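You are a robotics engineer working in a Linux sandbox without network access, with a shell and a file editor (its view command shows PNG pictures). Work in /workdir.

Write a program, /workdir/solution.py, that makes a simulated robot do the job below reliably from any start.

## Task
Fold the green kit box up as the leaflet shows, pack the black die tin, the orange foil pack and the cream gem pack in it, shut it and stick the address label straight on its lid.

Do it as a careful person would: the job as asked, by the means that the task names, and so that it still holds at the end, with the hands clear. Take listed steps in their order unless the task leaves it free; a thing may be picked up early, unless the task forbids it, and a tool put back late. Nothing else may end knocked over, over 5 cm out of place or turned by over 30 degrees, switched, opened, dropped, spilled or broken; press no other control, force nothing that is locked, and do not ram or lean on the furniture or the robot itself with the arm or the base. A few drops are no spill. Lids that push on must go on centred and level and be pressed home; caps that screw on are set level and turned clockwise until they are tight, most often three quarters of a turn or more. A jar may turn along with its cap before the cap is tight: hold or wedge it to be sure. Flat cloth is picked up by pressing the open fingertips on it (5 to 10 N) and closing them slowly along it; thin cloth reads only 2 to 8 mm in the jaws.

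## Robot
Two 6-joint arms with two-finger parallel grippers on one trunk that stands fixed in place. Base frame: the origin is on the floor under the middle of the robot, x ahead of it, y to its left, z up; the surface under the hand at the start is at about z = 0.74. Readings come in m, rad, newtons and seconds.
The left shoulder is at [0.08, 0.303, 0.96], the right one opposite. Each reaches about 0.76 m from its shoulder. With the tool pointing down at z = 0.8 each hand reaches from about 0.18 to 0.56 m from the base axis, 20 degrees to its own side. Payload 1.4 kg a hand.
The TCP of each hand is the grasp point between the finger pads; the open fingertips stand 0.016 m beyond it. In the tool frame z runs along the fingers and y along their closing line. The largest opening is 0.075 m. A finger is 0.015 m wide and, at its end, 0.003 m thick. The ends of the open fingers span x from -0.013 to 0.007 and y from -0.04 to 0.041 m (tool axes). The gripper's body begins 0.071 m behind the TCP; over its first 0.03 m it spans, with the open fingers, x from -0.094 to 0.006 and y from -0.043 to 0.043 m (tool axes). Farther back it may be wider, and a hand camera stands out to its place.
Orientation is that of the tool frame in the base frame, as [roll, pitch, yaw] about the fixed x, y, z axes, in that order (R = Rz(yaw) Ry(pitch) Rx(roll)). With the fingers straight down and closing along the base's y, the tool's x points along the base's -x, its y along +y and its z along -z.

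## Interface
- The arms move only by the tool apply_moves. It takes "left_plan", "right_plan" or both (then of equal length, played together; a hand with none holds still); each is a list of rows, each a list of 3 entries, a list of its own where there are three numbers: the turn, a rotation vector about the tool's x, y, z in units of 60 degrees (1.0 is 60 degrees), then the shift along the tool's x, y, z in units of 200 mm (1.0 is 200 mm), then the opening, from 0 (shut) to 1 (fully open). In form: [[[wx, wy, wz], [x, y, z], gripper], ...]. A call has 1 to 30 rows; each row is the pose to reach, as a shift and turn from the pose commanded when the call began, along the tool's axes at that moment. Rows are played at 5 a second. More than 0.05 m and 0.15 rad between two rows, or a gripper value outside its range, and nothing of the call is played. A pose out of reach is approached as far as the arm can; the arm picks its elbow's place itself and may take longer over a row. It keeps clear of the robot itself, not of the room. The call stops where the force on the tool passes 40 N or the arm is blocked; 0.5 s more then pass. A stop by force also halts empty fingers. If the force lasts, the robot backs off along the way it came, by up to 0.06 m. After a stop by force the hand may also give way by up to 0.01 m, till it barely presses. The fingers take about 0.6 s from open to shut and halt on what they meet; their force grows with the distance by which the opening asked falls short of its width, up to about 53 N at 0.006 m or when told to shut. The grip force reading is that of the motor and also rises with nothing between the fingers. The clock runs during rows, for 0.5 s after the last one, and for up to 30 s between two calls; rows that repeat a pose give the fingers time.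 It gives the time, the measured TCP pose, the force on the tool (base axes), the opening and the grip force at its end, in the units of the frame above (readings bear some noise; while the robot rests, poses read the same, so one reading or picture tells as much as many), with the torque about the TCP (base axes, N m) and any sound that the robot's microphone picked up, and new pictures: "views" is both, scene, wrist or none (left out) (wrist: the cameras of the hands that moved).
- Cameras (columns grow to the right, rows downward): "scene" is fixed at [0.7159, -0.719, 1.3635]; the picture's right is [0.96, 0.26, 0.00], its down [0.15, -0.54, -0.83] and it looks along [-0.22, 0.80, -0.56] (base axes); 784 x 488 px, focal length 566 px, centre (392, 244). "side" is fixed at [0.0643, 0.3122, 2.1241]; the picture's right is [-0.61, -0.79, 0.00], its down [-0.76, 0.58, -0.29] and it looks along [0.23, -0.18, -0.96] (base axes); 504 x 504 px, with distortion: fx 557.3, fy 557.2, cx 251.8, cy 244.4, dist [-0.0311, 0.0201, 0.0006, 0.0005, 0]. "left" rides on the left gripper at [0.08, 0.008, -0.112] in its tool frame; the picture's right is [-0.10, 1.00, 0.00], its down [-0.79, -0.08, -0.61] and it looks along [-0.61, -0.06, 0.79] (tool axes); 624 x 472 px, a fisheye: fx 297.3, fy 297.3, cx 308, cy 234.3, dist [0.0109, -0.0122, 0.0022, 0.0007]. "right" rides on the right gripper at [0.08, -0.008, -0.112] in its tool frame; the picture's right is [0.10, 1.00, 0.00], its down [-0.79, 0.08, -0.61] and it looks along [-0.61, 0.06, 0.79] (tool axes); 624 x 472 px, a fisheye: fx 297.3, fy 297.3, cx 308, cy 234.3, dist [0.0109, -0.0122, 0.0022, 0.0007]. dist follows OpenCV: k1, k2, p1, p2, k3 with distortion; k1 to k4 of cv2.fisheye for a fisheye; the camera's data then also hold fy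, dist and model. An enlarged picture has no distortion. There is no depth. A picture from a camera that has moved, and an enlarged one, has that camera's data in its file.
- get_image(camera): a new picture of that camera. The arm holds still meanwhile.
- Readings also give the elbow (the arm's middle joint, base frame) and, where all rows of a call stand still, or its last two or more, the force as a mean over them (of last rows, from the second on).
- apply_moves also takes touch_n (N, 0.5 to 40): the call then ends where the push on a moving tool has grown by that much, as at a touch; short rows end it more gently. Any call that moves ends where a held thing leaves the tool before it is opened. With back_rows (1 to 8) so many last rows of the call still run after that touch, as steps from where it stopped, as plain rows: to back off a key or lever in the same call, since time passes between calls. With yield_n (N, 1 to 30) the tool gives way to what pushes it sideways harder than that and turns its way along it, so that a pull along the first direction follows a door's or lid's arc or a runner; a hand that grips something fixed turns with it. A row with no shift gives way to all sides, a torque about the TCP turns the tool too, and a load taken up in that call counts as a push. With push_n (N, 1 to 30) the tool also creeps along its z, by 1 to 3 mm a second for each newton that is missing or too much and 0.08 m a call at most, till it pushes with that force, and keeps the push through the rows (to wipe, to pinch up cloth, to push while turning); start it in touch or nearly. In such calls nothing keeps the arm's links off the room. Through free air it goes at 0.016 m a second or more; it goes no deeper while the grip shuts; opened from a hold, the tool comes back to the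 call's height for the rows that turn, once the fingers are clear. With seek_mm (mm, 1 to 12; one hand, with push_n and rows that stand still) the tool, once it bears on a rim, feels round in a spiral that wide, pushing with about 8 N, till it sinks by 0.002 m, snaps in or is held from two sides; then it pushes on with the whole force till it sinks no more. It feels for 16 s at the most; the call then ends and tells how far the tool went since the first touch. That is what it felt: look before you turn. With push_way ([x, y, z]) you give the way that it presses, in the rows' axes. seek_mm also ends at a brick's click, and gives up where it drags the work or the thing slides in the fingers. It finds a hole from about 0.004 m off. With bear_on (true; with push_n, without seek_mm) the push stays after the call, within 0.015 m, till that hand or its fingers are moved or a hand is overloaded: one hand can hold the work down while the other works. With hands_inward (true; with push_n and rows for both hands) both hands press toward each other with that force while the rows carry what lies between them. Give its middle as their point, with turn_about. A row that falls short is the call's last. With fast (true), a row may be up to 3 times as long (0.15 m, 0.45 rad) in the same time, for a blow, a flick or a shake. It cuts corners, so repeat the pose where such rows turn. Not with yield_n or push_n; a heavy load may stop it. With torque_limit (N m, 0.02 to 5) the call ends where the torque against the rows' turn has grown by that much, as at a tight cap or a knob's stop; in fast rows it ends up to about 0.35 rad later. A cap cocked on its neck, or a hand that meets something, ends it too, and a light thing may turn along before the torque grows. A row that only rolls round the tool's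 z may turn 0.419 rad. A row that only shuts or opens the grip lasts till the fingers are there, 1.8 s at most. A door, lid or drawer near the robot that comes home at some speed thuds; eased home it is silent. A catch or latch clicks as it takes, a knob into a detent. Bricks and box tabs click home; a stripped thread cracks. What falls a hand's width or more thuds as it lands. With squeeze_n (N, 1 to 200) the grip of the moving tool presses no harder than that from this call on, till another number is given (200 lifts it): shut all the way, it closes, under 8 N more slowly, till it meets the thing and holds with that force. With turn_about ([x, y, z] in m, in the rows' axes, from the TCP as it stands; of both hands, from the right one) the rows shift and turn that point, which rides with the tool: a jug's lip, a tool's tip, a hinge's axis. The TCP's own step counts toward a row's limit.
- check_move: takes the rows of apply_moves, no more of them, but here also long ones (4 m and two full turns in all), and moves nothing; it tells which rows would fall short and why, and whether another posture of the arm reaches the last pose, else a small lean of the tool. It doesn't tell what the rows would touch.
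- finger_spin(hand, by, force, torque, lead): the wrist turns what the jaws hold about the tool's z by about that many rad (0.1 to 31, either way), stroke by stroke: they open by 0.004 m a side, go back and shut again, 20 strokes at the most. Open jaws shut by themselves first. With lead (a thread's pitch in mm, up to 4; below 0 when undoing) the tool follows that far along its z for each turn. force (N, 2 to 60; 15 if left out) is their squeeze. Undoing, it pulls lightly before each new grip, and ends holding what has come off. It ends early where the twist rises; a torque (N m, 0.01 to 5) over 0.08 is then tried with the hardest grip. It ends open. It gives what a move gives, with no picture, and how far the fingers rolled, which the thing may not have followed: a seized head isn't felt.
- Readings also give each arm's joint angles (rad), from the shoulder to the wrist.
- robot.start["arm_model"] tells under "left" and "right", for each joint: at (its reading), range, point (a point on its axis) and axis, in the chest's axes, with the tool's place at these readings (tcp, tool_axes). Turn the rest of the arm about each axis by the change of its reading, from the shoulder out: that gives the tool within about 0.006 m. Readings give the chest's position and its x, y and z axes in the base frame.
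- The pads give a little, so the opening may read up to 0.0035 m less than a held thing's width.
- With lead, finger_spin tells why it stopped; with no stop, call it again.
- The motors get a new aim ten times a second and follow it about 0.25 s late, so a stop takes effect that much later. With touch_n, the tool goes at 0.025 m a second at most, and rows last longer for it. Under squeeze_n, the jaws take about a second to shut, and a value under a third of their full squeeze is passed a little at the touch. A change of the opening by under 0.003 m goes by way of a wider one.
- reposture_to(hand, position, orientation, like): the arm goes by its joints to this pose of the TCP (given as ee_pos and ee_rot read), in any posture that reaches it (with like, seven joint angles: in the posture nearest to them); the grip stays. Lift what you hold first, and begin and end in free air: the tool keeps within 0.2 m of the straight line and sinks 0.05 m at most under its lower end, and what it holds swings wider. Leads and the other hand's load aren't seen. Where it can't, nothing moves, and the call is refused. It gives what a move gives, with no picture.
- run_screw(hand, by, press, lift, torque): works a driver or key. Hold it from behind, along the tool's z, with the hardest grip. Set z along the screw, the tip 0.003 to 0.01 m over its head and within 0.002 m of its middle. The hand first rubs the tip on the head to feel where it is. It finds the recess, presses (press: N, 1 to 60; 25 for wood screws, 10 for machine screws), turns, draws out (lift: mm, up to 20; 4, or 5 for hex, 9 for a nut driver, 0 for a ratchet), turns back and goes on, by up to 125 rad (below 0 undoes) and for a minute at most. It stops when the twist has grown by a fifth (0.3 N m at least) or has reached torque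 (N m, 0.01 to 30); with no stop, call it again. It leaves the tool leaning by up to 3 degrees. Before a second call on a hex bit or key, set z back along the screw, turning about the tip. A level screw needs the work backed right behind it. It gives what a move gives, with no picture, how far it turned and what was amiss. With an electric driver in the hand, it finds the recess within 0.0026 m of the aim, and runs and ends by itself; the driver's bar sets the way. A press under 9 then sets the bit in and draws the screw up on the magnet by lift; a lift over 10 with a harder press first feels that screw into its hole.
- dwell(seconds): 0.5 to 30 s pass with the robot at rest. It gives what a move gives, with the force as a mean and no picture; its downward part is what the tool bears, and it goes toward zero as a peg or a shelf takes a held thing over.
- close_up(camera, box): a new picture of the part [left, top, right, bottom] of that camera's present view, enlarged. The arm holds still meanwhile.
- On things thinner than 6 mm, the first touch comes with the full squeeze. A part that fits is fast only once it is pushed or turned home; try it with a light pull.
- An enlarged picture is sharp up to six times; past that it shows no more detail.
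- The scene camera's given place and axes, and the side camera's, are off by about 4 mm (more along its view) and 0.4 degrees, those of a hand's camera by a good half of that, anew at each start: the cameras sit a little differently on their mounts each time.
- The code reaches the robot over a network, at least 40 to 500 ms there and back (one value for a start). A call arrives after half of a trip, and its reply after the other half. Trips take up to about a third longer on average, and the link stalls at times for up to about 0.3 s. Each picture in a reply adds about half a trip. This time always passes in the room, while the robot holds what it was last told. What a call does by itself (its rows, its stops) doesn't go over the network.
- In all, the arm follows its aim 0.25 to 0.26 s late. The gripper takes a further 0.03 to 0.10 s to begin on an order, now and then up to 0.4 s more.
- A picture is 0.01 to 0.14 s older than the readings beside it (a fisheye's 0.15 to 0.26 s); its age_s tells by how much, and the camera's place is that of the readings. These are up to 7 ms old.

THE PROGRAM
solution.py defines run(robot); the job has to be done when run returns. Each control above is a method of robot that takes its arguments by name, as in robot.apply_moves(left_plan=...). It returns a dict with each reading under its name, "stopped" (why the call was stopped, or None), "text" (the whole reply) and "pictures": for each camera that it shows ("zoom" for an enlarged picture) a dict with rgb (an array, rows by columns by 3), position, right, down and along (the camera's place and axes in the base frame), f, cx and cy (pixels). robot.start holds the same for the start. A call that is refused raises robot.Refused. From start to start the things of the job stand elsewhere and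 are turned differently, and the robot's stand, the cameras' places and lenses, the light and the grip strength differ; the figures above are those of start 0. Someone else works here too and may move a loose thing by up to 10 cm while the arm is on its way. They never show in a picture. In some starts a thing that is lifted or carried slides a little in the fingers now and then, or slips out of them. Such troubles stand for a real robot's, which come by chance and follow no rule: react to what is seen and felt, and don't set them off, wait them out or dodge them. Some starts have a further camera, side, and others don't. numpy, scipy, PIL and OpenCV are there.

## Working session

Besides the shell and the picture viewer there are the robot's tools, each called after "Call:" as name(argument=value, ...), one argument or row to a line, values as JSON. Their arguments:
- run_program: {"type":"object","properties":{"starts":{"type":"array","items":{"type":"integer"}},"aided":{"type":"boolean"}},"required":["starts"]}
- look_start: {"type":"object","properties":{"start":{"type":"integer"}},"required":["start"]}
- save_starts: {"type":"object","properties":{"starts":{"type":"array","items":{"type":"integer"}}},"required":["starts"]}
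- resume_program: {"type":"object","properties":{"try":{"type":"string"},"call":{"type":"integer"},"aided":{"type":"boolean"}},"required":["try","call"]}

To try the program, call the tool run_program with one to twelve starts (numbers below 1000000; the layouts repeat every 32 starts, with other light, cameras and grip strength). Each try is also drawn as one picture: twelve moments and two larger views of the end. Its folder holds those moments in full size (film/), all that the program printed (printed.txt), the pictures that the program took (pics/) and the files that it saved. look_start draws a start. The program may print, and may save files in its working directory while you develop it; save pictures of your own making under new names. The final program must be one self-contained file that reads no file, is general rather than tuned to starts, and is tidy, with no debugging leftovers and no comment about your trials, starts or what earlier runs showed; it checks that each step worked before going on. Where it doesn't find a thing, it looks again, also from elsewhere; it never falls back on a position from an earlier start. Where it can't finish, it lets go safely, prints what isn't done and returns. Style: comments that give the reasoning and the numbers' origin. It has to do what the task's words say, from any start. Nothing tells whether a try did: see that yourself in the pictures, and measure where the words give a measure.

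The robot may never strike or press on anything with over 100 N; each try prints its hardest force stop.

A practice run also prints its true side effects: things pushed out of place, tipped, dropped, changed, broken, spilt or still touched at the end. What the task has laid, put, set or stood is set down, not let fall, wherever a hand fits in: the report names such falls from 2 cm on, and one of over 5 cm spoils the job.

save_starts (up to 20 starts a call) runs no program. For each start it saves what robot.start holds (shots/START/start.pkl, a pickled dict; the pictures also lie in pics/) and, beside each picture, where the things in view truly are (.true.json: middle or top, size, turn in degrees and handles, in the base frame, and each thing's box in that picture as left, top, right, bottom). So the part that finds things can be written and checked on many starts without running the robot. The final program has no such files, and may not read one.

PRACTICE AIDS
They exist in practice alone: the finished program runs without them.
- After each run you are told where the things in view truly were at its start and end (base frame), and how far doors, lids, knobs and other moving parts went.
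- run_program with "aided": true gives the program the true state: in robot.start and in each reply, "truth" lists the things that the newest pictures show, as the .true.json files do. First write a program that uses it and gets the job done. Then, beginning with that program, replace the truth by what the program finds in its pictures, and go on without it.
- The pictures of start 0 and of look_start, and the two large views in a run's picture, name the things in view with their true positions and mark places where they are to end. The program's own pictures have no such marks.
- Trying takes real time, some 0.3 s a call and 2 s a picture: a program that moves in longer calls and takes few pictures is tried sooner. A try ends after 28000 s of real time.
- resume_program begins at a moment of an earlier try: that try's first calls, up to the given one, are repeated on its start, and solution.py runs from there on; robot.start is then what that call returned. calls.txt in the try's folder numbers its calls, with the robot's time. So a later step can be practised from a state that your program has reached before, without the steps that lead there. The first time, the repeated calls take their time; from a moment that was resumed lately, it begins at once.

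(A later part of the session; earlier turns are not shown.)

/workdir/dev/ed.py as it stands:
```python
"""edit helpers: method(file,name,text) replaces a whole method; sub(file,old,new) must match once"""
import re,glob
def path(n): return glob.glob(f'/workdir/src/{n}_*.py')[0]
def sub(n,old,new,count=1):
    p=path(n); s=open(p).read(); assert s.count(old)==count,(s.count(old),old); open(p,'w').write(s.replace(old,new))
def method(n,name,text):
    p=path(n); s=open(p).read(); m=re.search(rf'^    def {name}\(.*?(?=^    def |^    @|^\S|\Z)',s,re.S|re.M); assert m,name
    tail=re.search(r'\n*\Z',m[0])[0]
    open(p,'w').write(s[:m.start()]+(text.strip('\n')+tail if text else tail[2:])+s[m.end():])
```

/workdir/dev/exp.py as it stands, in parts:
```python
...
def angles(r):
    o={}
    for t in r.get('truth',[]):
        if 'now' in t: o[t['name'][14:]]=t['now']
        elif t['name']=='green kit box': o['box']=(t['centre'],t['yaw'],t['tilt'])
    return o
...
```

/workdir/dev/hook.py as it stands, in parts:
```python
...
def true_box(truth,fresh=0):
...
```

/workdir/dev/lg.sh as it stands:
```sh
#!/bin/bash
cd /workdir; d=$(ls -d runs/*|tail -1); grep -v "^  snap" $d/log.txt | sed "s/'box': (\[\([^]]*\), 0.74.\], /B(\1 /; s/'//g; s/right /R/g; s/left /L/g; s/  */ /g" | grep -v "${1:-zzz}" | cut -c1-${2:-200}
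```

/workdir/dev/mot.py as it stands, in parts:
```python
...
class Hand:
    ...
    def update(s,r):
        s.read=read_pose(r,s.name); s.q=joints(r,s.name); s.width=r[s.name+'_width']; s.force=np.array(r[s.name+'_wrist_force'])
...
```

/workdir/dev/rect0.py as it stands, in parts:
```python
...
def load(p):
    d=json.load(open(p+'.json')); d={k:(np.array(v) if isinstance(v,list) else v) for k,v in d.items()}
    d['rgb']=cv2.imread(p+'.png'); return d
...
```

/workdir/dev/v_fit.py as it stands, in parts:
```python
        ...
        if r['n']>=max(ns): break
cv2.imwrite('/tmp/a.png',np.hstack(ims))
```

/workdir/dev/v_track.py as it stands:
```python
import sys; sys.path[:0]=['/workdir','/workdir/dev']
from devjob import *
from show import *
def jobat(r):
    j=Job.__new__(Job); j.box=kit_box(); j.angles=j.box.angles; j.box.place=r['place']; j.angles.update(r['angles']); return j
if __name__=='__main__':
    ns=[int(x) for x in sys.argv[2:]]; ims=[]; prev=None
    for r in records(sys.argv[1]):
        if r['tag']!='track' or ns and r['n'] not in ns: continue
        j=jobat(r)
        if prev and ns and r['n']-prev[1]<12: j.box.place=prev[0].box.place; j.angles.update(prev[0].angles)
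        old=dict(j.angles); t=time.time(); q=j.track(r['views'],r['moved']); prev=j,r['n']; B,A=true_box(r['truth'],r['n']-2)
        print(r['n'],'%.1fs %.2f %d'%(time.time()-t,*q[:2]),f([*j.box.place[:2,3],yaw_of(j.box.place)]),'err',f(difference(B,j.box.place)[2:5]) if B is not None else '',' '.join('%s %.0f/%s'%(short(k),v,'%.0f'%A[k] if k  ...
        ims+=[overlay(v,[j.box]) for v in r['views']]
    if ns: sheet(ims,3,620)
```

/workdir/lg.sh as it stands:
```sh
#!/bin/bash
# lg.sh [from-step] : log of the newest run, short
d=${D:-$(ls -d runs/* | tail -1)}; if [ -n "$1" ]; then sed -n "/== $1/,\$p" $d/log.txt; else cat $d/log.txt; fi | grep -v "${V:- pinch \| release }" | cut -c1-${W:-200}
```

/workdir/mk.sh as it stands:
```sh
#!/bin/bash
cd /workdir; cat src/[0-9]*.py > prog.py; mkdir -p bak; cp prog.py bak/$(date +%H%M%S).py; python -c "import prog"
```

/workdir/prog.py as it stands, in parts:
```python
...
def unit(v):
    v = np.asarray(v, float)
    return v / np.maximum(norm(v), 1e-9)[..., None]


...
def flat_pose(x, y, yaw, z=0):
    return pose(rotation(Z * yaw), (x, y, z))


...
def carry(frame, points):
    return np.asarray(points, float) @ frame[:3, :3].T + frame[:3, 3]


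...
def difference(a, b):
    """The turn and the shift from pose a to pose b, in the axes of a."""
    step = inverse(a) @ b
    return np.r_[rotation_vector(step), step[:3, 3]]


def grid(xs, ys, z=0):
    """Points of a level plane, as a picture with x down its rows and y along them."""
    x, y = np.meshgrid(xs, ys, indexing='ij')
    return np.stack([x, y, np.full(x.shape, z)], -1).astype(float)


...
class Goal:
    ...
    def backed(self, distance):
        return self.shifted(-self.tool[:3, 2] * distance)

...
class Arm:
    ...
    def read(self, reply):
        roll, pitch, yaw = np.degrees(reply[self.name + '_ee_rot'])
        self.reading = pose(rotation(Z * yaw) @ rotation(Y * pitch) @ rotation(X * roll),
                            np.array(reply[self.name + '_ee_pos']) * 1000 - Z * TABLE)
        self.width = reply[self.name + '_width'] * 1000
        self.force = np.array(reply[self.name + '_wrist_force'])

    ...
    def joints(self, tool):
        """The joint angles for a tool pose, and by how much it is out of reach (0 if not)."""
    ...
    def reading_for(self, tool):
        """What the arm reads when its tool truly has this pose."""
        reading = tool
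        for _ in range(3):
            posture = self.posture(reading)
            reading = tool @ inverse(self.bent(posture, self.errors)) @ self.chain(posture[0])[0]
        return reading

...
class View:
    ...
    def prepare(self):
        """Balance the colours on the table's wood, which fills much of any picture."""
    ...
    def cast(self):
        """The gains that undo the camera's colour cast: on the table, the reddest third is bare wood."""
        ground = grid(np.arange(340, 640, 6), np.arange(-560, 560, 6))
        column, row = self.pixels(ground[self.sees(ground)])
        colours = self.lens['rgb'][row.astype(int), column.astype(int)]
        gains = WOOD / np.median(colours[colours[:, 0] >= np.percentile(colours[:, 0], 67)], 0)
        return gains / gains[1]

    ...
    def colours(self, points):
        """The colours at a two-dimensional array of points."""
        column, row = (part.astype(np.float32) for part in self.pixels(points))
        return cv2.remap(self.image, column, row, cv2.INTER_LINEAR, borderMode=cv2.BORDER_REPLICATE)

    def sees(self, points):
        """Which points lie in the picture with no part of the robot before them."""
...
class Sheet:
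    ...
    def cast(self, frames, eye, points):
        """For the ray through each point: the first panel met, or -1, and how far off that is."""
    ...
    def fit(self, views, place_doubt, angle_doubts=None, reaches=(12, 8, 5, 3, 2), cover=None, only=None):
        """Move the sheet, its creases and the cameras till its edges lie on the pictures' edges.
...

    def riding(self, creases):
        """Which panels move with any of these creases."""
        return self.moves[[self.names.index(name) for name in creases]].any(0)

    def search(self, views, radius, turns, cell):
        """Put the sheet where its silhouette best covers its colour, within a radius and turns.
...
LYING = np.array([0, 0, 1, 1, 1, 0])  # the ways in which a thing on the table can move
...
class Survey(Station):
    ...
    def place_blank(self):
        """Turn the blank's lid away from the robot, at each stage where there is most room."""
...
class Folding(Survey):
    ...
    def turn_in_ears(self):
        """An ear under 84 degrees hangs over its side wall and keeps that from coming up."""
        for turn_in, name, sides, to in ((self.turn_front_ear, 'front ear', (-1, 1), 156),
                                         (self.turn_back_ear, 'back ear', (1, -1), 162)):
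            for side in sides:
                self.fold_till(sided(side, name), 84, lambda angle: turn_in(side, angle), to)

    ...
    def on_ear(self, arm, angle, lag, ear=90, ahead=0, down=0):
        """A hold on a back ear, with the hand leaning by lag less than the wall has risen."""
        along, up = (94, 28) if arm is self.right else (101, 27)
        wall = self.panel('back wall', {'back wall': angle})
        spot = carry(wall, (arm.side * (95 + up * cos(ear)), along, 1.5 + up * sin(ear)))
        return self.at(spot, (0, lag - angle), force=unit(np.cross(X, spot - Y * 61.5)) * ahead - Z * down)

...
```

```bash
cd /workdir; cat > /tmp/e1.py <<'E'
import sys; sys.path[:0]=['/workdir/dev']
from ed import *
sub(3,'''    def riding(self, creases):''','''    def outline(self, views, choices, centre, radius):
        """Take that choice of crease angles at which the silhouette best covers the sheet's colour.

        It is coarser than a scan of edges, but does not depend on how many edges show.
        """
        steps, evidence = np.arange(-radius, radius, 5), []
        for view in views:
            across = unit(np.cross(Z, centre - view.eye))
            points = centre + grid(steps, steps)[..., :2] @ [across, unit(np.cross(across, centre - view.eye))]
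            seen = view.sees(view.eye + 3 * (points - view.eye))
            evidence.append((view.eye, points[seen], self.has_colour(view.colours(points))[seen] - 0.5))
        scores = []
        for choice in choices:
            self.angles.update(choice)
            frames = self.frames()
            scores.append(sum(own[self.cast(frames, eye, points)[0] >= 0].sum() for eye, points, own in evidence))
        self.scores = np.array(scores)
        self.angles.update(choices[int(np.argmax(scores))])

    def riding(self, creases):''')
E
python3 /tmp/e1.py; ./mk.sh; cat > dev/b_lid2.py <<'E'
import sys,glob; sys.path[:0]=['/workdir','/workdir/dev']
from v_track import *
import pickle
out=pickle.load(open('ck/lidviews.pkl','rb'))
k0=int(sys.argv[1]); res=[]
L=np.arange(0,101,8); Fl=np.arange(0,121,15)
for d,r in out[k0::2]:
    if len(r['moved'])>4: continue
    for v in r['views']: v.prepare()
    j=jobat(r); B,A=true_box(r['truth'],r['n']-2); j.angles.update(r['moved']); t=time.time()
    j.box.fit(r['views'],LYING*(0,0,3,8,8,0),reaches=(14,8,5),only=~j.box.riding(['lid']))
    j.box.outline(r['views'],[{'lid':a,'flap':b} for a in L for b in Fl],carry(j.box.place,Z*100),190)
    S=j.box.scores.reshape(len(L),-1); S=S-S.max()
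    print(d[5:],r['n'],'exp',r['moved']['lid'],'got %d %d'%(j.angles['lid'],j.angles['flap']),'true %s %s'%tuple('%.0f'%A[k] if k in A else '?' for k in('lid','flap')),'L',S.max(1).astype(int)[[0,3,5,6,7,8,9,10,11,12]],'F',S[S.max(1).argmax()].astype(int),'%.0fs'%(time.time()-t))
E
(python3 dev/b_lid2.py 0 > /tmp/l0.txt & python3 dev/b_lid2.py 1 > /tmp/l1.txt; wait); sort /tmp/l0.txt /tmp/l1.txt | tr -s ' '
```

```text
094_start4 480 exp 96 got 56 45 true 54 47 L [-951 -583 -249 -127 0 -1 -36 -108 -130 -135] F [-77 -59 -29 0 -19 -49 -65 -84 -96] 1s
095_start4 478 exp 96 got 64 30 true 54 42 L [-938 -618 -296 -133 -41 0 -22 -102 -119 -127] F [-45 -11 0 -26 -40 -52 -69 -77 -84] 1s
096_start4 469 exp 70 got 80 105 true 74 98 L [-381 -339 -239 -141 -34 -22 -3 0 -13 -18] F [-147 -165 -167 -145 -103 -48 -1 0 -1] 1s
096_start4 478 exp 96 got 96 90 true 98 81 L [-800 -522 -272 -142 -100 -74 -48 -23 -4 0] F [-240 -239 -208 -156 -88 -20 0 0 0] 1s
097_start2 446 exp 70 got 80 105 true 74 97 L [-387 -353 -239 -145 -45 -33 -6 0 -25 -31] F [-173 -185 -182 -162 -120 -50 0 0 -1] 1s
097_start2 455 exp 96 got 96 90 true ? ? L [-750 -540 -309 -181 -126 -95 -64 -32 -6 0] F [-214 -209 -183 -140 -80 -19 0 0 0] 1s
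097_start6 470 exp 70 got 80 105 true 74 98 L [-355 -336 -239 -143 -35 -23 -2 0 -17 -22] F [-223 -226 -211 -179 -129 -57 -2 0 -1] 1s
097_start6 479 exp 96 got 96 90 true ? ? L [-736 -526 -297 -170 -118 -93 -66 -33 -6 0] F [-264 -247 -202 -147 -81 -17 0 0 0] 1s
098_start11 478 exp 70 got 72 105 true 73 98 L [-361 -333 -232 -136 -28 -17 0 -7 -26 -32] F [-178 -192 -194 -180 -134 -78 -5 0 -6] 1s
098_start11 487 exp 96 got 96 90 true ? ? L [-643 -463 -266 -147 -113 -88 -60 -30 -6 0] F [-238 -242 -222 -172 -105 -25 0 0 0] 1s
098_start14 448 exp 70 got 72 105 true 73 98 L [-354 -338 -232 -126 -29 -17 0 -7 -21 -25] F [-136 -147 -150 -144 -112 -67 -9 0 -5] 1s
098_start14 457 exp 96 got 96 90 true ? ? L [-653 -447 -240 -116 -76 -58 -40 -21 -4 0] F [-263 -258 -231 -178 -104 -25 0 0 0] 1s
098_start15 451 exp 70 got 72 105 true 73 98 L [-354 -342 -244 -141 -35 -20 0 -6 -21 -26] F [-136 -144 -146 -137 -105 -66 -3 0 -5] 1s
098_start15 460 exp 96 got 96 90 true ? ? L [-757 -513 -281 -152 -94 -69 -42 -23 -6 0] F [-212 -207 -182 -140 -80 -18 0 0 0] 1s
098_start17 407 exp 70 got 72 90 true 74 98 L [-362 -331 -233 -144 -33 -18 0 -1 -14 -19] F [-150 -162 -165 -156 -118 -67 0 0 -4] 1s
098_start17 416 exp 96 got 96 90 true ? ? L [-632 -438 -215 -97 -72 -52 -34 -16 -1 0] F [-234 -232 -209 -168 -108 -26 0 0 0] 1s
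098_start19 424 exp 70 got 72 105 true 74 98 L [-372 -347 -233 -139 -43 -25 0 0 -33 -44] F [-234 -236 -230 -204 -138 -65 -7 0 -5] 1s
098_start19 433 exp 96 got 96 90 true ? ? L [-758 -546 -328 -199 -140 -105 -73 -40 -9 0] F [-209 -205 -179 -136 -80 -17 0 0 0] 1s
098_start33 570 exp 70 got 72 45 true 68 53 L [-472 -431 -314 -202 -69 -20 0 -37 -93 -109] F [-26 -16 -11 0 -2 -38 -83 -93 -98] 1s
098_start33 589 exp 70 got 72 45 true 73 51 L [-458 -430 -328 -229 -100 -48 0 -17 -66 -118] F [ -46 -33 -14 0 -5 -45 -101 -107 -112] 1s
098_start33 608 exp 70 got 72 60 true 73 51 L [-456 -428 -328 -225 -102 -48 0 -23 -68 -118] F [ -50 -38 -20 -6 0 -43 -103 -111 -116] 1s
098_start39 457 exp 70 got 80 105 true 81 95 L [-369 -345 -274 -177 -62 -47 -28 0 -5 -8] F [-143 -148 -147 -125 -88 -44 -4 0 -1] 1s
098_start39 466 exp 96 got 96 90 true ? ? L [-781 -517 -290 -162 -102 -72 -49 -25 -5 0] F [-219 -209 -182 -137 -79 -16 0 0 0] 1s
098_start39 479 exp 70 got 88 90 true 98 82 L [-362 -318 -194 -86 -72 -52 -27 -9 0 0] F [-180 -180 -166 -141 -106 -57 0 0 0] 1s
098_start39 488 exp 96 got 88 90 true ? ? L [-712 -425 -178 -123 -93 -66 -37 -14 0 0] F [-263 -255 -227 -181 -122 -57 0 0 0] 1s
098_start41 471 exp 70 got 72 105 true 74 97 L [-337 -321 -223 -139 -31 -17 0 -2 -20 -27] F [-131 -140 -141 -135 -104 -68 -7 0 -5] 1s
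098_start41 480 exp 96 got 96 90 true ? ? L [-707 -490 -257 -131 -82 -61 -43 -24 -7 0] F [-205 -203 -178 -138 -80 -16 0 0 0] 1s
098_start42 467 exp 70 got 80 105 true 73 98 L [-331 -320 -222 -129 -32 -27 -5 0 -5 -12] F [-230 -228 -210 -172 -112 -34 0 0 -2] 1s
098_start42 476 exp 96 got 96 90 true ? ? L [-721 -516 -290 -167 -120 -96 -64 -36 -6 0] F [-279 -257 -209 -146 -81 -15 0 0 0] 1s
098_start5 423 exp 70 got 64 45 true 59 54 L [-650 -540 -358 -210 -49 0 -14 -63 -134 -151] F [ -59 -37 -16 0 -16 -49 -105 -118 -128] 1s
098_start5 442 exp 70 got 64 60 true 68 53 L [-606 -480 -282 -111 -63 0 -28 -71 -133 -154] F [ -68 -58 -35 -19 0 -41 -82 -119 -126] 1s
098_start5 461 exp 70 got 64 60 true 73 49 L [-568 -448 -276 -125 -54 0 -13 -41 -98 -123] F [ -58 -51 -34 -17 0 -26 -68 -103 -109] 1s
099_start12 443 exp 70 got 0 90 true ? ? L [ 0 -62 -128 -130 -198 -222 -209 -206 -211 -212] F [-121 -122 -112 -100 -72 -19 0 -27 -26] 1s
099_start12 452 exp 96 got 0 60 true 9 ? L [ 0 -249 -387 -445 -459 -438 -422 -403 -386 -377] F [-130 -116 -83 -25 0 -42 -53 -48 -39] 1s
099_start12 482 exp 70 got 24 105 true 30 62 L [-21 0 -36 -43 -78 -88 -84 -78 -78 -77] F [-191 -184 -177 -136 -18 -13 -8 0 -4] 1s
099_start12 491 exp 96 got 96 90 true 14 60 L [-116 -65 -68 -49 -29 -16 -17 -13 -6 0] F [-205 -203 -178 -135 -80 -16 0 0 0] 1s
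099_start12 521 exp 70 got 80 90 true 74 98 L [-296 -303 -232 -153 -44 -20 -2 0 -12 -19] F [-134 -138 -143 -125 -90 -46 0 -1 -3] 1s
099_start12 530 exp 96 got 96 90 true ? ? L [-661 -466 -247 -123 -79 -60 -43 -26 -8 0] F [-208 -205 -179 -135 -79 -17 0 0 0] 1s
099_start13 532 exp 70 got 0 90 true 24 ? L [ 0 -40 -149 -186 -202 -206 -197 -191 -186 -183] F [-188 -192 -184 -166 -127 -46 0 -18 -20] 1s
099_start13 541 exp 96 got 8 120 true 8 54 L [ -7 -100 -230 -274 -302 -294 -281 -268 -259 -261] F [-218 -201 -147 -90 -71 -63 -39 -15 0] 1s
099_start13 571 exp 70 got 0 90 true 24 ? L [ 0 -45 -151 -195 -207 -206 -199 -196 -191 -189] F [-186 -191 -183 -170 -132 -54 0 -17 -20] 1s
099_start13 580 exp 96 got 0 120 true 11 54 L [ 0 -78 -185 -215 -218 -213 -200 -185 -174 -172] F [-183 -167 -137 -65 -20 -45 -23 -9 0] 1s
099_start16 512 exp 70 got 8 75 true 1 ? L [ -12 -54 -168 -217 -300 -326 -302 -286 -301 -309] F [-98 -89 -81 -58 -73 0 -63 -67 -63] 1s
099_start16 521 exp 96 got 0 60 true ? ? L [ 0 -265 -401 -455 -467 -450 -434 -415 -397 -389] F [-140 -116 -66 -17 0 -21 -28 -23 -18] 1s
099_start16 551 exp 70 got 16 75 true ? ? L [ -17 -33 -120 -124 -209 -205 -197 -193 -189 -197] F [-82 -64 -38 -34 -46 0 -36 -31 -30] 1s
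099_start16 560 exp 96 got 8 45 true 2 ? L [ 0 -164 -315 -381 -439 -430 -414 -400 -386 -382] F [-123 -89 -31 0 -16 -41 -42 -36 -36] 1s
099_start16 590 exp 70 got 8 75 true ? ? L [ -13 -31 -120 -148 -225 -272 -262 -263 -267 -268] F [-128 -111 -93 -65 -50 0 -60 -63 -59] 1s
099_start16 599 exp 96 got 0 120 true ? ? L [ 0 -232 -384 -426 -438 -423 -406 -389 -372 -365] F [-149 -143 -91 -36 -3 -4 -10 -4 0] 1s
099_start3 479 exp 70 got 8 90 true 24 ? L [ -7 -32 -122 -150 -163 -157 -150 -150 -146 -145] F [-212 -208 -190 -166 -138 -56 0 -1 -3] 1s
099_start3 488 exp 96 got 8 105 true -2 53 L [ -13 -30 -137 -160 -157 -148 -136 -130 -129 -129] F [-184 -115 -64 -27 -19 -13 -2 0 -1] 1s
099_start3 521 exp 70 got 0 90 true ? ? L [ 0 -52 -122 -149 -129 -185 -193 -196 -193 -191] F [-149 -145 -138 -118 -82 -33 0 -24 -23] 1s
099_start3 530 exp 96 got 0 60 true ? ? L [ 0 -219 -343 -405 -428 -413 -395 -375 -360 -356] F [-169 -156 -125 -59 0 -37 -44 -41 -40] 1s
099_start33 526 exp 70 got 8 75 true ? ? L [ -17 -56 -156 -198 -276 -302 -278 -271 -288 -294] F [-120 -110 -94 -77 -79 0 -56 -59 -55] 1s
099_start33 535 exp 96 got 0 120 true ? ? L [ 0 -250 -427 -483 -509 -503 -495 -486 -475 -468] F [-110 -98 -59 -6 -11 -30 -26 -7 0] 1s
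099_start33 565 exp 70 got 0 75 true 16 ? L [ 0 -83 -149 -185 -248 -252 -242 -247 -252 -254] F [-96 -91 -78 -57 -24 0 -51 -66 -63] 1s
099_start33 601 exp 70 got 8 75 true ? ? L [ -11 -39 -125 -166 -249 -253 -253 -262 -274 -266] F [-110 -100 -81 -56 -53 0 -45 -48 -44] 1s
099_start34 446 exp 70 got 0 90 true 18 ? L [ 0 -108 -186 -229 -272 -293 -290 -293 -299 -311] F [-159 -155 -151 -132 -84 -14 0 -50 -68] 1s
099_start34 455 exp 96 got 0 90 true 4 ? L [ 0 -194 -379 -439 -484 -487 -493 -496 -499 -496] F [-220 -205 -153 -85 -35 -18 0 -9 -48] 1s
099_start34 485 exp 70 got 16 105 true 24 77 L [ -21 -29 -97 -120 -152 -147 -147 -157 -159 -161] F [-261 -270 -259 -259 -232 -79 -29 0 -23] 1s
099_start34 494 exp 96 got 8 90 true 8 52 L [ -34 -56 -170 -214 -255 -261 -274 -288 -309 -312] F [-256 -223 -147 -60 -30 -19 0 -1 -28] 1s
099_start34 524 exp 70 got 16 75 true 24 ? L [ -20 -26 -123 -164 -201 -209 -206 -210 -213 -217] F [-236 -235 -211 -190 -144 0 -5 -27 -44] 1s
099_start34 533 exp 96 got 16 90 true 12 52 L [ -41 -29 -164 -214 -251 -259 -276 -295 -306 -307] F [-171 -131 -88 -53 -41 -18 0 -4 -35] 1s
099_start36 463 exp 70 got 0 75 true 15 ? L [ 0 -66 -138 -175 -268 -273 -263 -260 -267 -268] F [-102 -102 -88 -66 -32 0 -48 -68 -65] 1s
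099_start36 500 exp 70 got 8 75 true ? ? L [ -19 -42 -113 -175 -295 -314 -303 -304 -311 -315] F [-115 -104 -85 -58 -35 0 -75 -80 -76] 1s
099_start36 509 exp 96 got 0 60 true 11 ? L [ 0 -208 -328 -389 -407 -392 -375 -356 -341 -334] F [-128 -108 -75 -24 0 -43 -54 -47 -44] 1s
099_start38 497 exp 70 got 0 75 true ? ? L [ 0 -93 -179 -241 -297 -304 -289 -277 -286 -293] F [-93 -88 -82 -69 -42 0 -31 -38 -42] 1s
099_start38 506 exp 96 got 0 60 true 14 53 L [ 0 -197 -336 -400 -438 -426 -422 -419 -414 -407] F [-193 -183 -142 -82 0 -21 -24 -23 -34] 1s
099_start5 424 exp 70 got 0 75 true ? ? L [ 0 -58 -165 -236 -316 -326 -320 -322 -321 -322] F [-235 -217 -171 -108 -62 0 -36 -55 -52] 1s
099_start5 433 exp 96 got 0 60 true 12 ? L [ 0 -221 -353 -406 -421 -396 -375 -351 -332 -323] F [-182 -166 -123 -55 0 -40 -48 -45 -41] 1s
099_start5 463 exp 70 got 0 120 true 25 74 L [ 0 -64 -177 -199 -227 -219 -203 -198 -195 -192] F [-260 -232 -194 -152 -120 -57 -7 0 0] 1s
```

```bash
cd /workdir; cat src/8_label.py
```

```text
LID_MIDDLE = flat_pose(0, 7, 90, 70.5)  # the label's place on the shut lid, in the box's frame
LAYING = 30  # the slope of the label's held end while the rest is laid down


class Labelling(Shutting):
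    """Peeling the label off its feeder and laying it on the lid, with the right hand."""

    def stick_label(self):
        for _ in range(4):
            held = None
            with suppress(Blocked):
                held = self.label_in_hand(self.peel_label())
            if held is not None:
                self.lay_label(held)
                return
            self.release(self.right, 44)
            self.rest()
        raise Unfinished('the label does not stay in the fingers')

    def spot_label(self, near):
        """Search round a spot at the feeder's height, with the right hand's camera."""
        label, view = self.label, self.rig.view('right')
        label.place = flat_pose(*near[:2], -90, FEEDER[2])
        label.angles.update(middle=0, free=0)
        score = label.search([view], 150, range(-88, 90, 4), 3)
        share, count, _ = label.fit([view], LYING * 6, reaches=(10, 6, 4, 3, 2))
        if score > 0.35 and share > 0.7 and count > 25:
            self.feeder = label.place
            return True
        return False

    def find_label(self):
        for spot in (self.feeder[:2, 3], (430, -300), (430, -450), (340, -370)):
            self.go({self.right: self.travel(self.right, self.overlook(self.right, spot, 165), 150)})
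            if self.spot_label(spot):
                return
        raise Unfinished('the label is nowhere to be seen')

    @staticmethod
    def holding(frame, held, slope, y, z, width=0):
        """The goal at which the label's held third, on the lower pad, has its crease at this place."""
        third = frame @ pose(rotation(-X * slope), (0, y, z)) @ pose(place=(0, 15, width / 2))
        return Goal(third @ inverse(held), width)

    def plan_peel(self):
        """Choose a hold that is in reach at the feeder and at the lid: the label's pose in the tool.

        Where the feeder allows only the camera's other side, the box has to be turned to suit.
        """
        for _ in range(5):
            lid = self.box.place @ LID_MIDDLE
            for camera, slope, swing in ((-X, 50, 0), (-X, 50, 15), (-X, 50, 30), (-X, 50, -15), (-X, 58, 15),
                                         (-X, 58, 30), (X, 50, 0), (X, 50, -15), (X, 58, 0), (X, 58, -15)):
                held = inverse(aim(np.eye(4), (0, -33, 0), (swing, -90), camera).tool)
                if self.right.reaches(
                        *(self.holding(self.feeder, held, slope, *spot) for spot in ((-50, 15, 44), (-26, -32, 44), (7, 80))),
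                        *(self.holding(lid, held, LAYING, *spot) for spot in ((-5, 55), (-15, 0), (-45, 5))), spare=6):
                    return held, slope
            self.turn_box(-15)
        raise Unfinished('the label is out of reach')

    def turn_box(self, turn):
        """Push the front wall's left end: the box then turns about a point right of its middle."""
        def at(angle, clear=0, force=0):
            frame = self.box.place @ twist(np.r_[Z * angle, 0, 0, 0], X * 45)
            return aim(frame, (-80, -66 - clear, 45), (-15, -12), -X, force=Y * force)

        self.park(self.right)
        self.go({self.left: self.travel(self.left, at(0, 14))})
        self.go({self.left: [at(0)] + [at(angle, 0, 2) for angle in np.linspace(0, turn, 4)] + [at(turn, 20)]}, step=8)
        self.box.place = self.box.place @ twist(np.r_[Z * turn, 0, 0, 0], X * 45)
        self.rest()

    def peel_label(self):
        """Straddle the end that overhangs the feeder, bend it up, shut on it and lift it off."""
        def at(y, z, width=0):
            return self.holding(self.feeder, held, slope, y, z, width)

        def bent(angle, width):  # pushed along itself the label would jam, so follow its edge's arc
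            return at(30 * (cos(slope) - cos(angle)) - 15, 30 * (sin(angle) - sin(slope)), width)

        def peeled(length, more=0):
            return at(length - 15 - length * cos(slope), length * sin(slope) + more)

        arm = self.right
        for _ in range(4):  # it may be moved while the hand is on its way
            (held, slope), before = self.plan_peel(), self.feeder
            self.go({arm: self.travel(arm, at(-50, 15, 44), 150)}, squeeze_n=200)
            if not self.spot_label(before[:3, 3]):
                self.find_label()
            elif norm(difference(before, self.feeder)) < 12:
                break
        below = bent(0, 44).shifted(-Z * 9)
        self.go({arm: [below.backed(25), below]}, step=10)
        self.go({arm: [bent(slope * part, width) for part, width in (
            (0, 44), (0.25, 36), (0.5, 26), (0.75, 16), (1, 8), (1, 0))]}, step=5, rest=2)
        self.go({arm: [peeled(30), peeled(60), peeled(60, 35)]}, step=6)
        return held

    def label_in_hand(self, held):
        """Bring the label over the lid and see how it hangs in the jaws; None if it is not there."""
        arm, label = self.right, self.label
        self.go({arm: self.travel(arm, self.holding(self.box.place @ LID_MIDDLE, held, LAYING, -5, 65), 160)})
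        for place in ((-125, 5, 150), (-90, -10, 170)):
            self.go({self.left: [self.at(place, (-15, 0))]}, rest=2)
            views = [self.rig.view('left'), self.rig.view('scene')]
            label.place = arm.tool @ held
            label.angles.update(middle=-7, free=-3)
            share, count, _ = label.fit(views, np.array([2, 1, 5, 6, 6, 1.5]), {'middle': 5, 'free': 3},
                                        (20, 12, 8, 5, 3, 2))
            if share > 0.6 and count > 25:
                return inverse(arm.tool) @ label.place
        return None

    def lay_label(self, held):
        """Touch down its free end, lay it, and hold it with the other hand while the jaws slide out."""
        arm, helper, lid = self.right, self.left, self.box.place @ LID_MIDDLE
        end = carry(self.label.folded(self.label.angles)['free'], (0, 45, 0))
        _, y, z = (0, 45, 0) - rotation(-X * LAYING) @ (end + Y * 15)

        def at(y, z, width=0):
            return self.holding(lid, held, LAYING, y, z, width)

        self.go({arm: [at(y, z + 12)]}, rest=2)
        self.go({arm: [at(y, z - 1), at(-15, 1)]}, step=5)
        self.press_label(0, 8)
        self.go({arm: [at(-15, 1, 12)]}, rest=2)
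        self.go({arm: [at(-45, 5, 12)]}, step=6)
        self.go({arm: [at(-60, 60, 12), self.aside(arm)]})
        for _ in range(2):
            for x, y in ((0, -32), (-16, -28), (16, -28), (16, 30), (-16, 30)):
                self.press_label(x, y)
            self.rest()
            if self.label_lies_flat():
                return
        raise Unfinished('the label does not lie flat and straight on the lid')

    def press_label(self, x, y):
        arm = self.left
        goal = self.at(carry(LID_MIDDLE, (x, y, 0)), (-20, 0))
        self.go({arm: self.travel(arm, goal.shifted(Z * 20), 92)})
        self.go({arm: [goal.shifted(Z * 3), goal.but(force=-Z * 9)]}, step=6, rest=2)

    def label_lies_flat(self):
        label, lid = self.label, self.box.place @ LID_MIDDLE
        label.place = lid
        label.angles.update(middle=0, free=0)
        share, _, _ = label.fit(self.views(), np.array([4, 1, 5, 6, 6, 1]), {'middle': 4, 'free': 4})
        off = difference(lid, label.place)
        return share > 0.6 and norm(off[:3]) < 6 and norm(off[3:]) < 15
```

```bash
cd /workdir; D=runs/099_start8 W=170 ./lg.sh turn_in_ears | head -60; D=runs/099_start32 W=200 ./lg.sh turn_in_ears | head -20
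```

```text
== turn_in_ears call 201 t 395
  . 202 hold_down L (-30,-20,16) e(-1,0.2,1.3) r0 F(1,0,2) w0.0
  . 203 hold_down L (-30,-20,2) e(-4,-3.4,-1.7) r1 F(-2,-1,26) w0.0
  . 206 turn_back_wall R (95,65,44) e(3,1.2,-2.3) r3 F(1,9,3) w2.2
 look 211 0.80 784 (385,-81,-94) err (0.1,-4.0,1.8) back 24/24 Lbackear 87/?
  . 215 hold_down R (142,-15,16) e(0.4,-1.2,1.6) r0 F(-1,-1,2) w0.0
  . 216 hold_down R (142,-15,2) e(3.1,-7.1,-2) r1 F(2,-2,28) w0.0
  . 217 turn_back_wall L (-95,50,48) e(0.7,-2.2,-1.4) r1 F(-1,-1,12) w2.1
 look 221 0.79 527 (382,-82,-94) err (0.2,-2.9,0.9) back 69/70
 look 227 0.79 815 (383,-83,-94) err (0.2,-2.4,1.6) back 24/25 Lbackear 91/?
  . 230 turn_back_wall L (-95,50,48) e(-0.1,-1.4,-1) r0 F(-0,0,8) w2.1
 look 234 0.79 533 (382,-82,-94) err (0.2,-3.3,1.1) back 70/71
 look 240 0.81 841 (383,-82,-94) err (0.2,-3.0,1.8) back 27/27 Lbackear 92/?
  . 243 turn_back_wall L (-95,46,47) e(0.2,-1.3,-2.1) r0 F(2,2,6) w2.1
 look 247 0.77 536 (382,-82,-94) err (0.2,-2.8,1.2) back 76/76
 look 253 0.79 821 (383,-82,-94) err (0.2,-2.1,1.1) back 30/30 Lbackear 92/?
  . 256 turn_back_wall L (-95,44,46) e(-0.2,-0.3,-2.6) r1 F(0,3,7) w2.1
 look 260 0.78 546 (383,-82,-94) err (0.2,-2.1,0.7) back 77/77
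 look 266 0.79 819 (383,-82,-94) err (0.2,-2.3,1.3) back 31/32 Lbackear 91/?
  . 269 turn_back_wall L (-95,43,45) e(-0.6,-2.8,-3) r1 F(-1,-3,10) w2.1
 look 273 0.76 540 (383,-82,-94) err (0.2,-2.6,1.2) back 79/79
 look 279 0.79 824 (384,-82,-94) err (0.1,-2.3,1.7) back 32/33 Lbackear 92/?
FAILED Unfinished('the back wall does not come upright') ['lock_right:1545', 'raise_back_wall:1436']
== failed call 279 t 515
== turn_in_ears call 236 t 432
  . 237 hold_down L (-30,-20,16) e(-1.5,-0.6,0.7) r0 F(-0,-1,2) w0.0
  . 238 hold_down L (-30,-20,2) e(-2.1,-2.4,-2) r1 F(-3,1,25) w0.0
  ! 240 ['stopped in row 1 (left hand): the force on the tool passed its limit at 40 N (the readings are from after the stop); the commanded pose is now the measured one']
FAILED Blocked('stopped in row 1 (left hand): the force on the tool passed its limit at 40 N (the readings are from after the stop); the commanded pose is now the measured one') ['lock_right:1545', 'r
== failed call 240 t 442
```

```bash
cd /workdir; cat > /tmp/t.py <<'E'
import sys,glob; sys.path[:0]=['/workdir','/workdir/dev']
from devjob import *
job,n,truth=pickle.load(open('runs/099_start8/turn_in_ears.pkl','rb'))
print(job.angles, job.target)
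for arm in job.rig.arms:
  for lag in (6,0,-6,-12,-18):
    g=job.on_ear(arm,job.angles['back wall'],lag,88)
    print(arm.name,lag,[ (arm.joints(arm.reading_for(x.tool))[0].round(),round(arm.joints(arm.reading_for(x.tool))[1],1)) for x in (g,g.backed(35))], difference(g.tool,arm.reading_for(g.tool)))
for d in sorted(glob.glob('runs/09[789]*')):
    t=open(d+'/log.txt').read()
    m=re.search(r'== turn_in_ears.*?look \d+ \S+ \d+ (\S+) err \S+ back (\S+).*?look \d+ \S+ \d+ \S+ err \S+ back (\S+)',t,re.S)
    print(d,re.search(r'target (\[.*?\]) edge (\d+)',t).groups(),m and m.groups())
E
python3 /tmp/t.py
```

```text
{'front wall': np.float64(89.09848618006767), 'back wall': np.float64(0.006184767492548298), 'lid': np.float64(0.018573295125514762), 'flap': np.float64(-0.03574865233471518), 'right front ear': np.float64(89.46596422582755), 'right back ear': np.float64(86.29204739230998), 'right outer wall': np.float64(0.13398792234775053), 'right wall top': np.float64(0.13939726001660388), 'right inner wall': np.float64(13.545493120970503), 'right wing': np.float64(0.10756306400507001), 'left front ear': np.float64(86.14505811151102), 'left back ear': np.float64(92.55522500881028), 'left outer wall': np.float64(-0.15165837746596653), 'left wall top': np.float64(0.0037445763486917), 'left inner wall': np.float64(14.764039119062028), 'left wing': np.float64(0.044860075062140764)} [390. -80.   0.]
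left 6 [(array([-31.,  84., -76.,  -3.,  -2.,  30.]), np.float64(64.2)), (array([-31.,  81., -76.,   1.,  -2.,  30.]), np.float64(77.8))] [-0.7 -0.8 -0.9  3.  -9.8  0.5]
left 0 [(array([-32.,  83., -76.,  -7.,   1.,  31.]), np.float64(39.5)), (array([-32.,  80., -76.,  -4.,   1.,  31.]), np.float64(47.7))] [ -0.5  -0.8  -0.9   2.8 -10.4  -0.2]
left -6 [(array([-33.,  82., -76., -12.,   4.,  32.]), np.float64(17.3)), (array([-33.,  79., -76.,  -8.,   4.,  32.]), np.float64(22.1))] [ -0.3  -1.   -1.1   2.3 -11.3  -0.9]
left -12 [(array([-34.,  71., -53., -29.,   7.,  33.]), np.float64(0.0)), (array([-34.,  66., -52., -25.,   7.,  33.]), np.float64(0.0))] [ -0.1  -1.   -1.2   1.8 -11.9  -1.6]
left -18 [(array([-35.,  62., -35., -43.,  10.,  33.]), np.float64(0.0)), (array([-36.,  57., -33., -40.,  10.,  34.]), np.float64(0.0))] [  0.1  -1.   -1.3   1.3 -12.1  -2.2]
right 6 [(array([ 13.,  69., -47., -14.,   1., -15.]), np.float64(0.0)), (array([ 13.,  69., -56.,  -6.,   1., -14.]), np.float64(7.3))] [ 0.9  1.9  0.   5.2 -7.3 -1.8]
right 0 [(array([ 13.,  60., -30., -27.,  -0., -15.]), np.float64(0.0)), (array([ 13.,  57., -34., -21.,  -0., -15.]), np.float64(0.0))] [ 0.9  1.9 -0.   4.7 -7.3 -1.3]
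right -6 [(array([ 14.,  53., -18., -39.,  -2., -16.]), np.float64(0.0)), (array([ 14.,  49., -19., -34.,  -2., -16.]), np.float64(0.0))] [ 1.   1.8 -0.1  4.  -7.2 -0.6]
right -12 [(array([ 15.,  47.,  -7., -50.,  -4., -16.]), np.float64(0.0)), (array([ 15.,  42.,  -7., -45.,  -4., -17.]), np.float64(0.0))] [ 1.   1.7 -0.1  3.5 -7.   0. ]
right -18 [(array([ 16.,  42.,   2., -60.,  -6., -17.]), np.float64(0.0)), (array([ 16.,  37.,   3., -55.,  -6., -17.]), np.float64(0.0))] [ 1.1  1.7 -0.2  3.4 -7.   0.6]
runs/097_start1 ('[390. 120.   0.]', '244') ('(392,113,-95)', '31/31', '83/82')
runs/097_start10 ('[385. 105.   0.]', '188') ('(389,101,-92)', '35/36', '86/86')
runs/097_start13 ('[375. 100.   0.]', '164') ('(372,100,-91)', '37/37', '87/87')
runs/097_start15 ('[410.  25.   0.]', '332') None
runs/097_start16 ('[395. 120.   0.]', '180') ('(396,124,-94)', '29/27', '80/79')
runs/097_start2 ('[375. -60.   0.]', '232') ('(370,-52,-91)', '45/45', '87/87')
runs/097_start35 ('[375. -20.   0.]', '172') ('(374,-21,-93)', '44/44', '87/88')
runs/097_start5 ('[385.  20.   0.]', '192') ('(357,20,-96)', '45/45', '37/37')
runs/097_start6 ('[390. -10.   0.]', '192') ('(391,-16,-90)', '44/44', '87/88')
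runs/097_start7 ('[375.  90.   0.]', '244') None
runs/097_start8 ('[390. -80.   0.]', '192') ('(396,-85,-91)', '44/44', '83/83')
runs/097_start9 ('[415.  50.   0.]', '192') ('(423,45,-92)', '35/35', '81/81')
runs/098_start11 ('[380.  -5.   0.]', '236') ('(391,-7.8,-92)', '44/44', '88/88')
runs/098_start12 ('[390.  60.   0.]', '236') ('(392,66,-92)', '36/36', '88/88')
runs/098_start14 ('[380.  65.   0.]', '192') ('(386,67,-93)', '37/37', '88/88')
runs/098_start15 ('[415.  20.   0.]', '336') ('(419,24,-93)', '36/36', '88/88')
runs/098_start16 ('[395. 120.   0.]', '184') ('(412,122,-96)', '26/26', '83/84')
runs/098_start17 ('[380.  80.   0.]', '184') ('(383,82,-92)', '36/36', '88/88')
runs/098_start19 ('[390. -10.   0.]', '244') ('(395,-2.7,-92)', '42/42', '88/88')
runs/098_start33 ('[390. 120.   0.]', '248') ('(412,123,-95)', '26/26', '84/84')
runs/098_start39 ('[380.  95.   0.]', '244') ('(389,93,-93)', '34/34', '88/88')
runs/098_start41 ('[420.  55.   0.]', '192') ('(424,52,-92)', '29/29', '83/83')
runs/098_start42 ('[385. 100.   0.]', '196') ('(393,85,-92)', '34/34', '87/88')
runs/098_start5 ('[385.  20.   0.]', '192') ('(388,17,-95)', '45/45', '88/88')
runs/099_start12 ('[390.  60.   0.]', '236') ('(390,68,-91)', '35/34', '88/88')
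runs/099_start13 ('[375. 100.   0.]', '164') ('(369,108,-92)', '34/34', '87/88')
runs/099_start16 ('[395. 120.   0.]', '180') ('(413,120,-96)', '25/26', '81/81')
runs/099_start18 ('[380.  15.   0.]', '176') None
runs/099_start3 ('[375. -20.   0.]', '172') ('(360,-21,-92)', '44/44', '88/88')
runs/099_start32 ('[385.  90.   0.]', '232') None
runs/099_start33 ('[390. 120.   0.]', '248') ('(405,123,-96)', '28/28', '87/85')
runs/099_start34 ('[375. -60.   0.]', '232') ('(362,-53,-88)', '45/44', '88/88')
runs/099_start36 ('[380. -65.   0.]', '192') ('(387,-66,-92)', '45/45', '88/88')
runs/099_start38 ('[390. -10.   0.]', '192') ('(392,-6.9,-91)', '42/42', '88/88')
runs/099_start5 ('[385.  20.   0.]', '192') ('(390,17,-95)', '42/43', '88/88')
runs/099_start8 ('[390. -80.   0.]', '192') ('(385,-81,-94)', '24/24', '69/70')
```

```bash
cd /workdir; D=runs/099_start18 W=170 ./lg.sh | head -50; cat > /tmp/t.py <<'E'
import sys,glob; sys.path[:0]=['/workdir','/workdir/dev']
from devjob import *
ims=[]
for d in ('099_start18','099_start16','099_start8','098_start41'):
    job,n,truth=pickle.load(open(f'runs/{d}/place_blank.pkl','rb'))
    if '18' in d:
        for k,t in truth.items():
            if 'kit box ' not in k: print(k,{a:t[a] for a in t if a in('centre','size','yaw')})
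    im=np.repeat(np.clip(job.room*3+60,0,255).astype(np.uint8)[...,None],3,2); im=cv2.resize(im,None,fx=2,fy=2,interpolation=0)
    px=lambda P:np.c_[(P[:,1]+680)/2,P[:,0]/2].astype(np.int32)
    for o in job.box.outlines: cv2.polylines(im,[px(carry(flat_pose(*job.target[:2],-90),np.c_[o,0*o[:,0]]))],True,(0,160,0))
    cv2.polylines(im,[px(carry(job.feeder,np.array([(-60,-21,0),(60,-21,0),(60,97,0),(-60,97,0)])))],True,(0,0,255))
    ims.append(im[::-1,::-1][:380,50:720])
cv2.imwrite('/tmp/a.png',np.vstack([np.hstack(ims[:2]),np.hstack(ims[2:])]))
E
python3 /tmp/t.py
```

```text
 adjust 22 0.66
 adjust 22 0.64
cal True 6.8 s (-1.0,12,-4.9)
target [380.  15.   0.] edge 176 wall 640.0 label (366,-336) -62
== survey call 49 t 45
drag 0 (-33,-71)
 look 56 0.97 442 (384,27,-142) err (-0.4,12,-5.0) 
drag 60 (-8.2,-14)
 look 63 0.97 435 (361,8.7,-110) err (-0.4,7.3,-10) 
drag 41 (36,12)
 look 70 0.96 446 (370,6.2,-93) err (-0.1,4.5,-13) 
drag 6 (19,17)
 look 77 0.95 458 (381,15,-91) err (-0.6,4.5,-13) 
== place_blank call 77 t 93
  ! 78 ['stopped in row 6 (right hand): the force on the tool passed its limit at 44 N (the readings are from after the stop); the commanded pose is now the measured one'
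  STOP prise 1253 Blocked('stopped in row 6 (right hand): the force on the tool passed its limit at 44 N (the readings are from after the stop); the commanded pose is n
  . 78 prise R (170,-0,17) e(0.6,-0.3,31) r1 F(-2,-0,4) w74.0
 look 86 0.94 675 (382,17,-90) err (-0.5,3.0,-12) front 1/0 back -0/0 lid 0/? flap -1/? Rfrontear -1/0 Rbackear -0/? Router -1/0 Rwalltop 1/0 Rinner 1/0 Rwing 0/? Lfronte
  ! 87 ['stopped in row 6 (right hand): the force on the tool passed its limit at 40 N (the readings are from after the stop); the commanded pose is now the measured one'
  STOP prise 1253 Blocked('stopped in row 6 (right hand): the force on the tool passed its limit at 40 N (the readings are from after the stop); the commanded pose is n
  . 87 prise R (170,-0,17) e(0.8,0.7,35) r0 F(-1,3,2) w74.4
 look 95 0.94 671 (382,17,-90) err (-0.5,3.3,-12) front 1/0 back -0/0 lid 0/? flap -1/? Rfrontear -0/0 Rbackear -0/? Router -1/0 Rwalltop 1/0 Rinner 0/0 Rwing 1/? Lfronte
  ! 96 ['stopped in row 6 (right hand): the force on the tool passed its limit at 48 N (the readings are from after the stop); the commanded pose is now the measured one'
  STOP prise 1253 Blocked('stopped in row 6 (right hand): the force on the tool passed its limit at 48 N (the readings are from after the stop); the commanded pose is n
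  . 96 prise R (170,0,17) e(1.6,-1.7,29) r2 F(-3,-1,6) w73.6
 look 104 0.94 674 (382,16,-91) err (-0.5,3.5,-12) front 1/0 back -0/0 lid 0/? flap -1/? Rfrontear -1/0 Rbackear -0/? Router -1/0 Rwalltop 1/0 Rinner 0/0 Rwing 1/? Lfront
FAILED Unfinished('the right inner wall is not lifted') ['prise_sides:1324', 'until:1226']
== failed call 104 t 128
green kit box {'centre': [0.394, 0.02, 0.741], 'size': [0.196, 0.123, 0.003], 'yaw': -90.0}
black die tin {'centre': [0.427, 0.342, 0.757], 'size': [0.095, 0.052, 0.016], 'yaw': -151.0}
orange foil pack {'centre': [0.385, 0.428, 0.758], 'size': [0.11, 0.034, 0.018], 'yaw': -155.0}
cream gem pack {'centre': [0.347, 0.509, 0.757], 'size': [0.06, 0.044, 0.016], 'yaw': -158.0}
address label {'centre': [0.382, -0.333, 0.815], 'size': [0.06, 0.09, 0.0], 'yaw': -58.0}
label feeder {'centre': [0.414, -0.313, 0.777], 'size': [0.12, 0.118, 0.075], 'yaw': -58.0}
kit goods board {'centre': [0.394, 0.421, 0.744], 'size': [0.15, 0.3, 0.009], 'yaw': -151.0}
```

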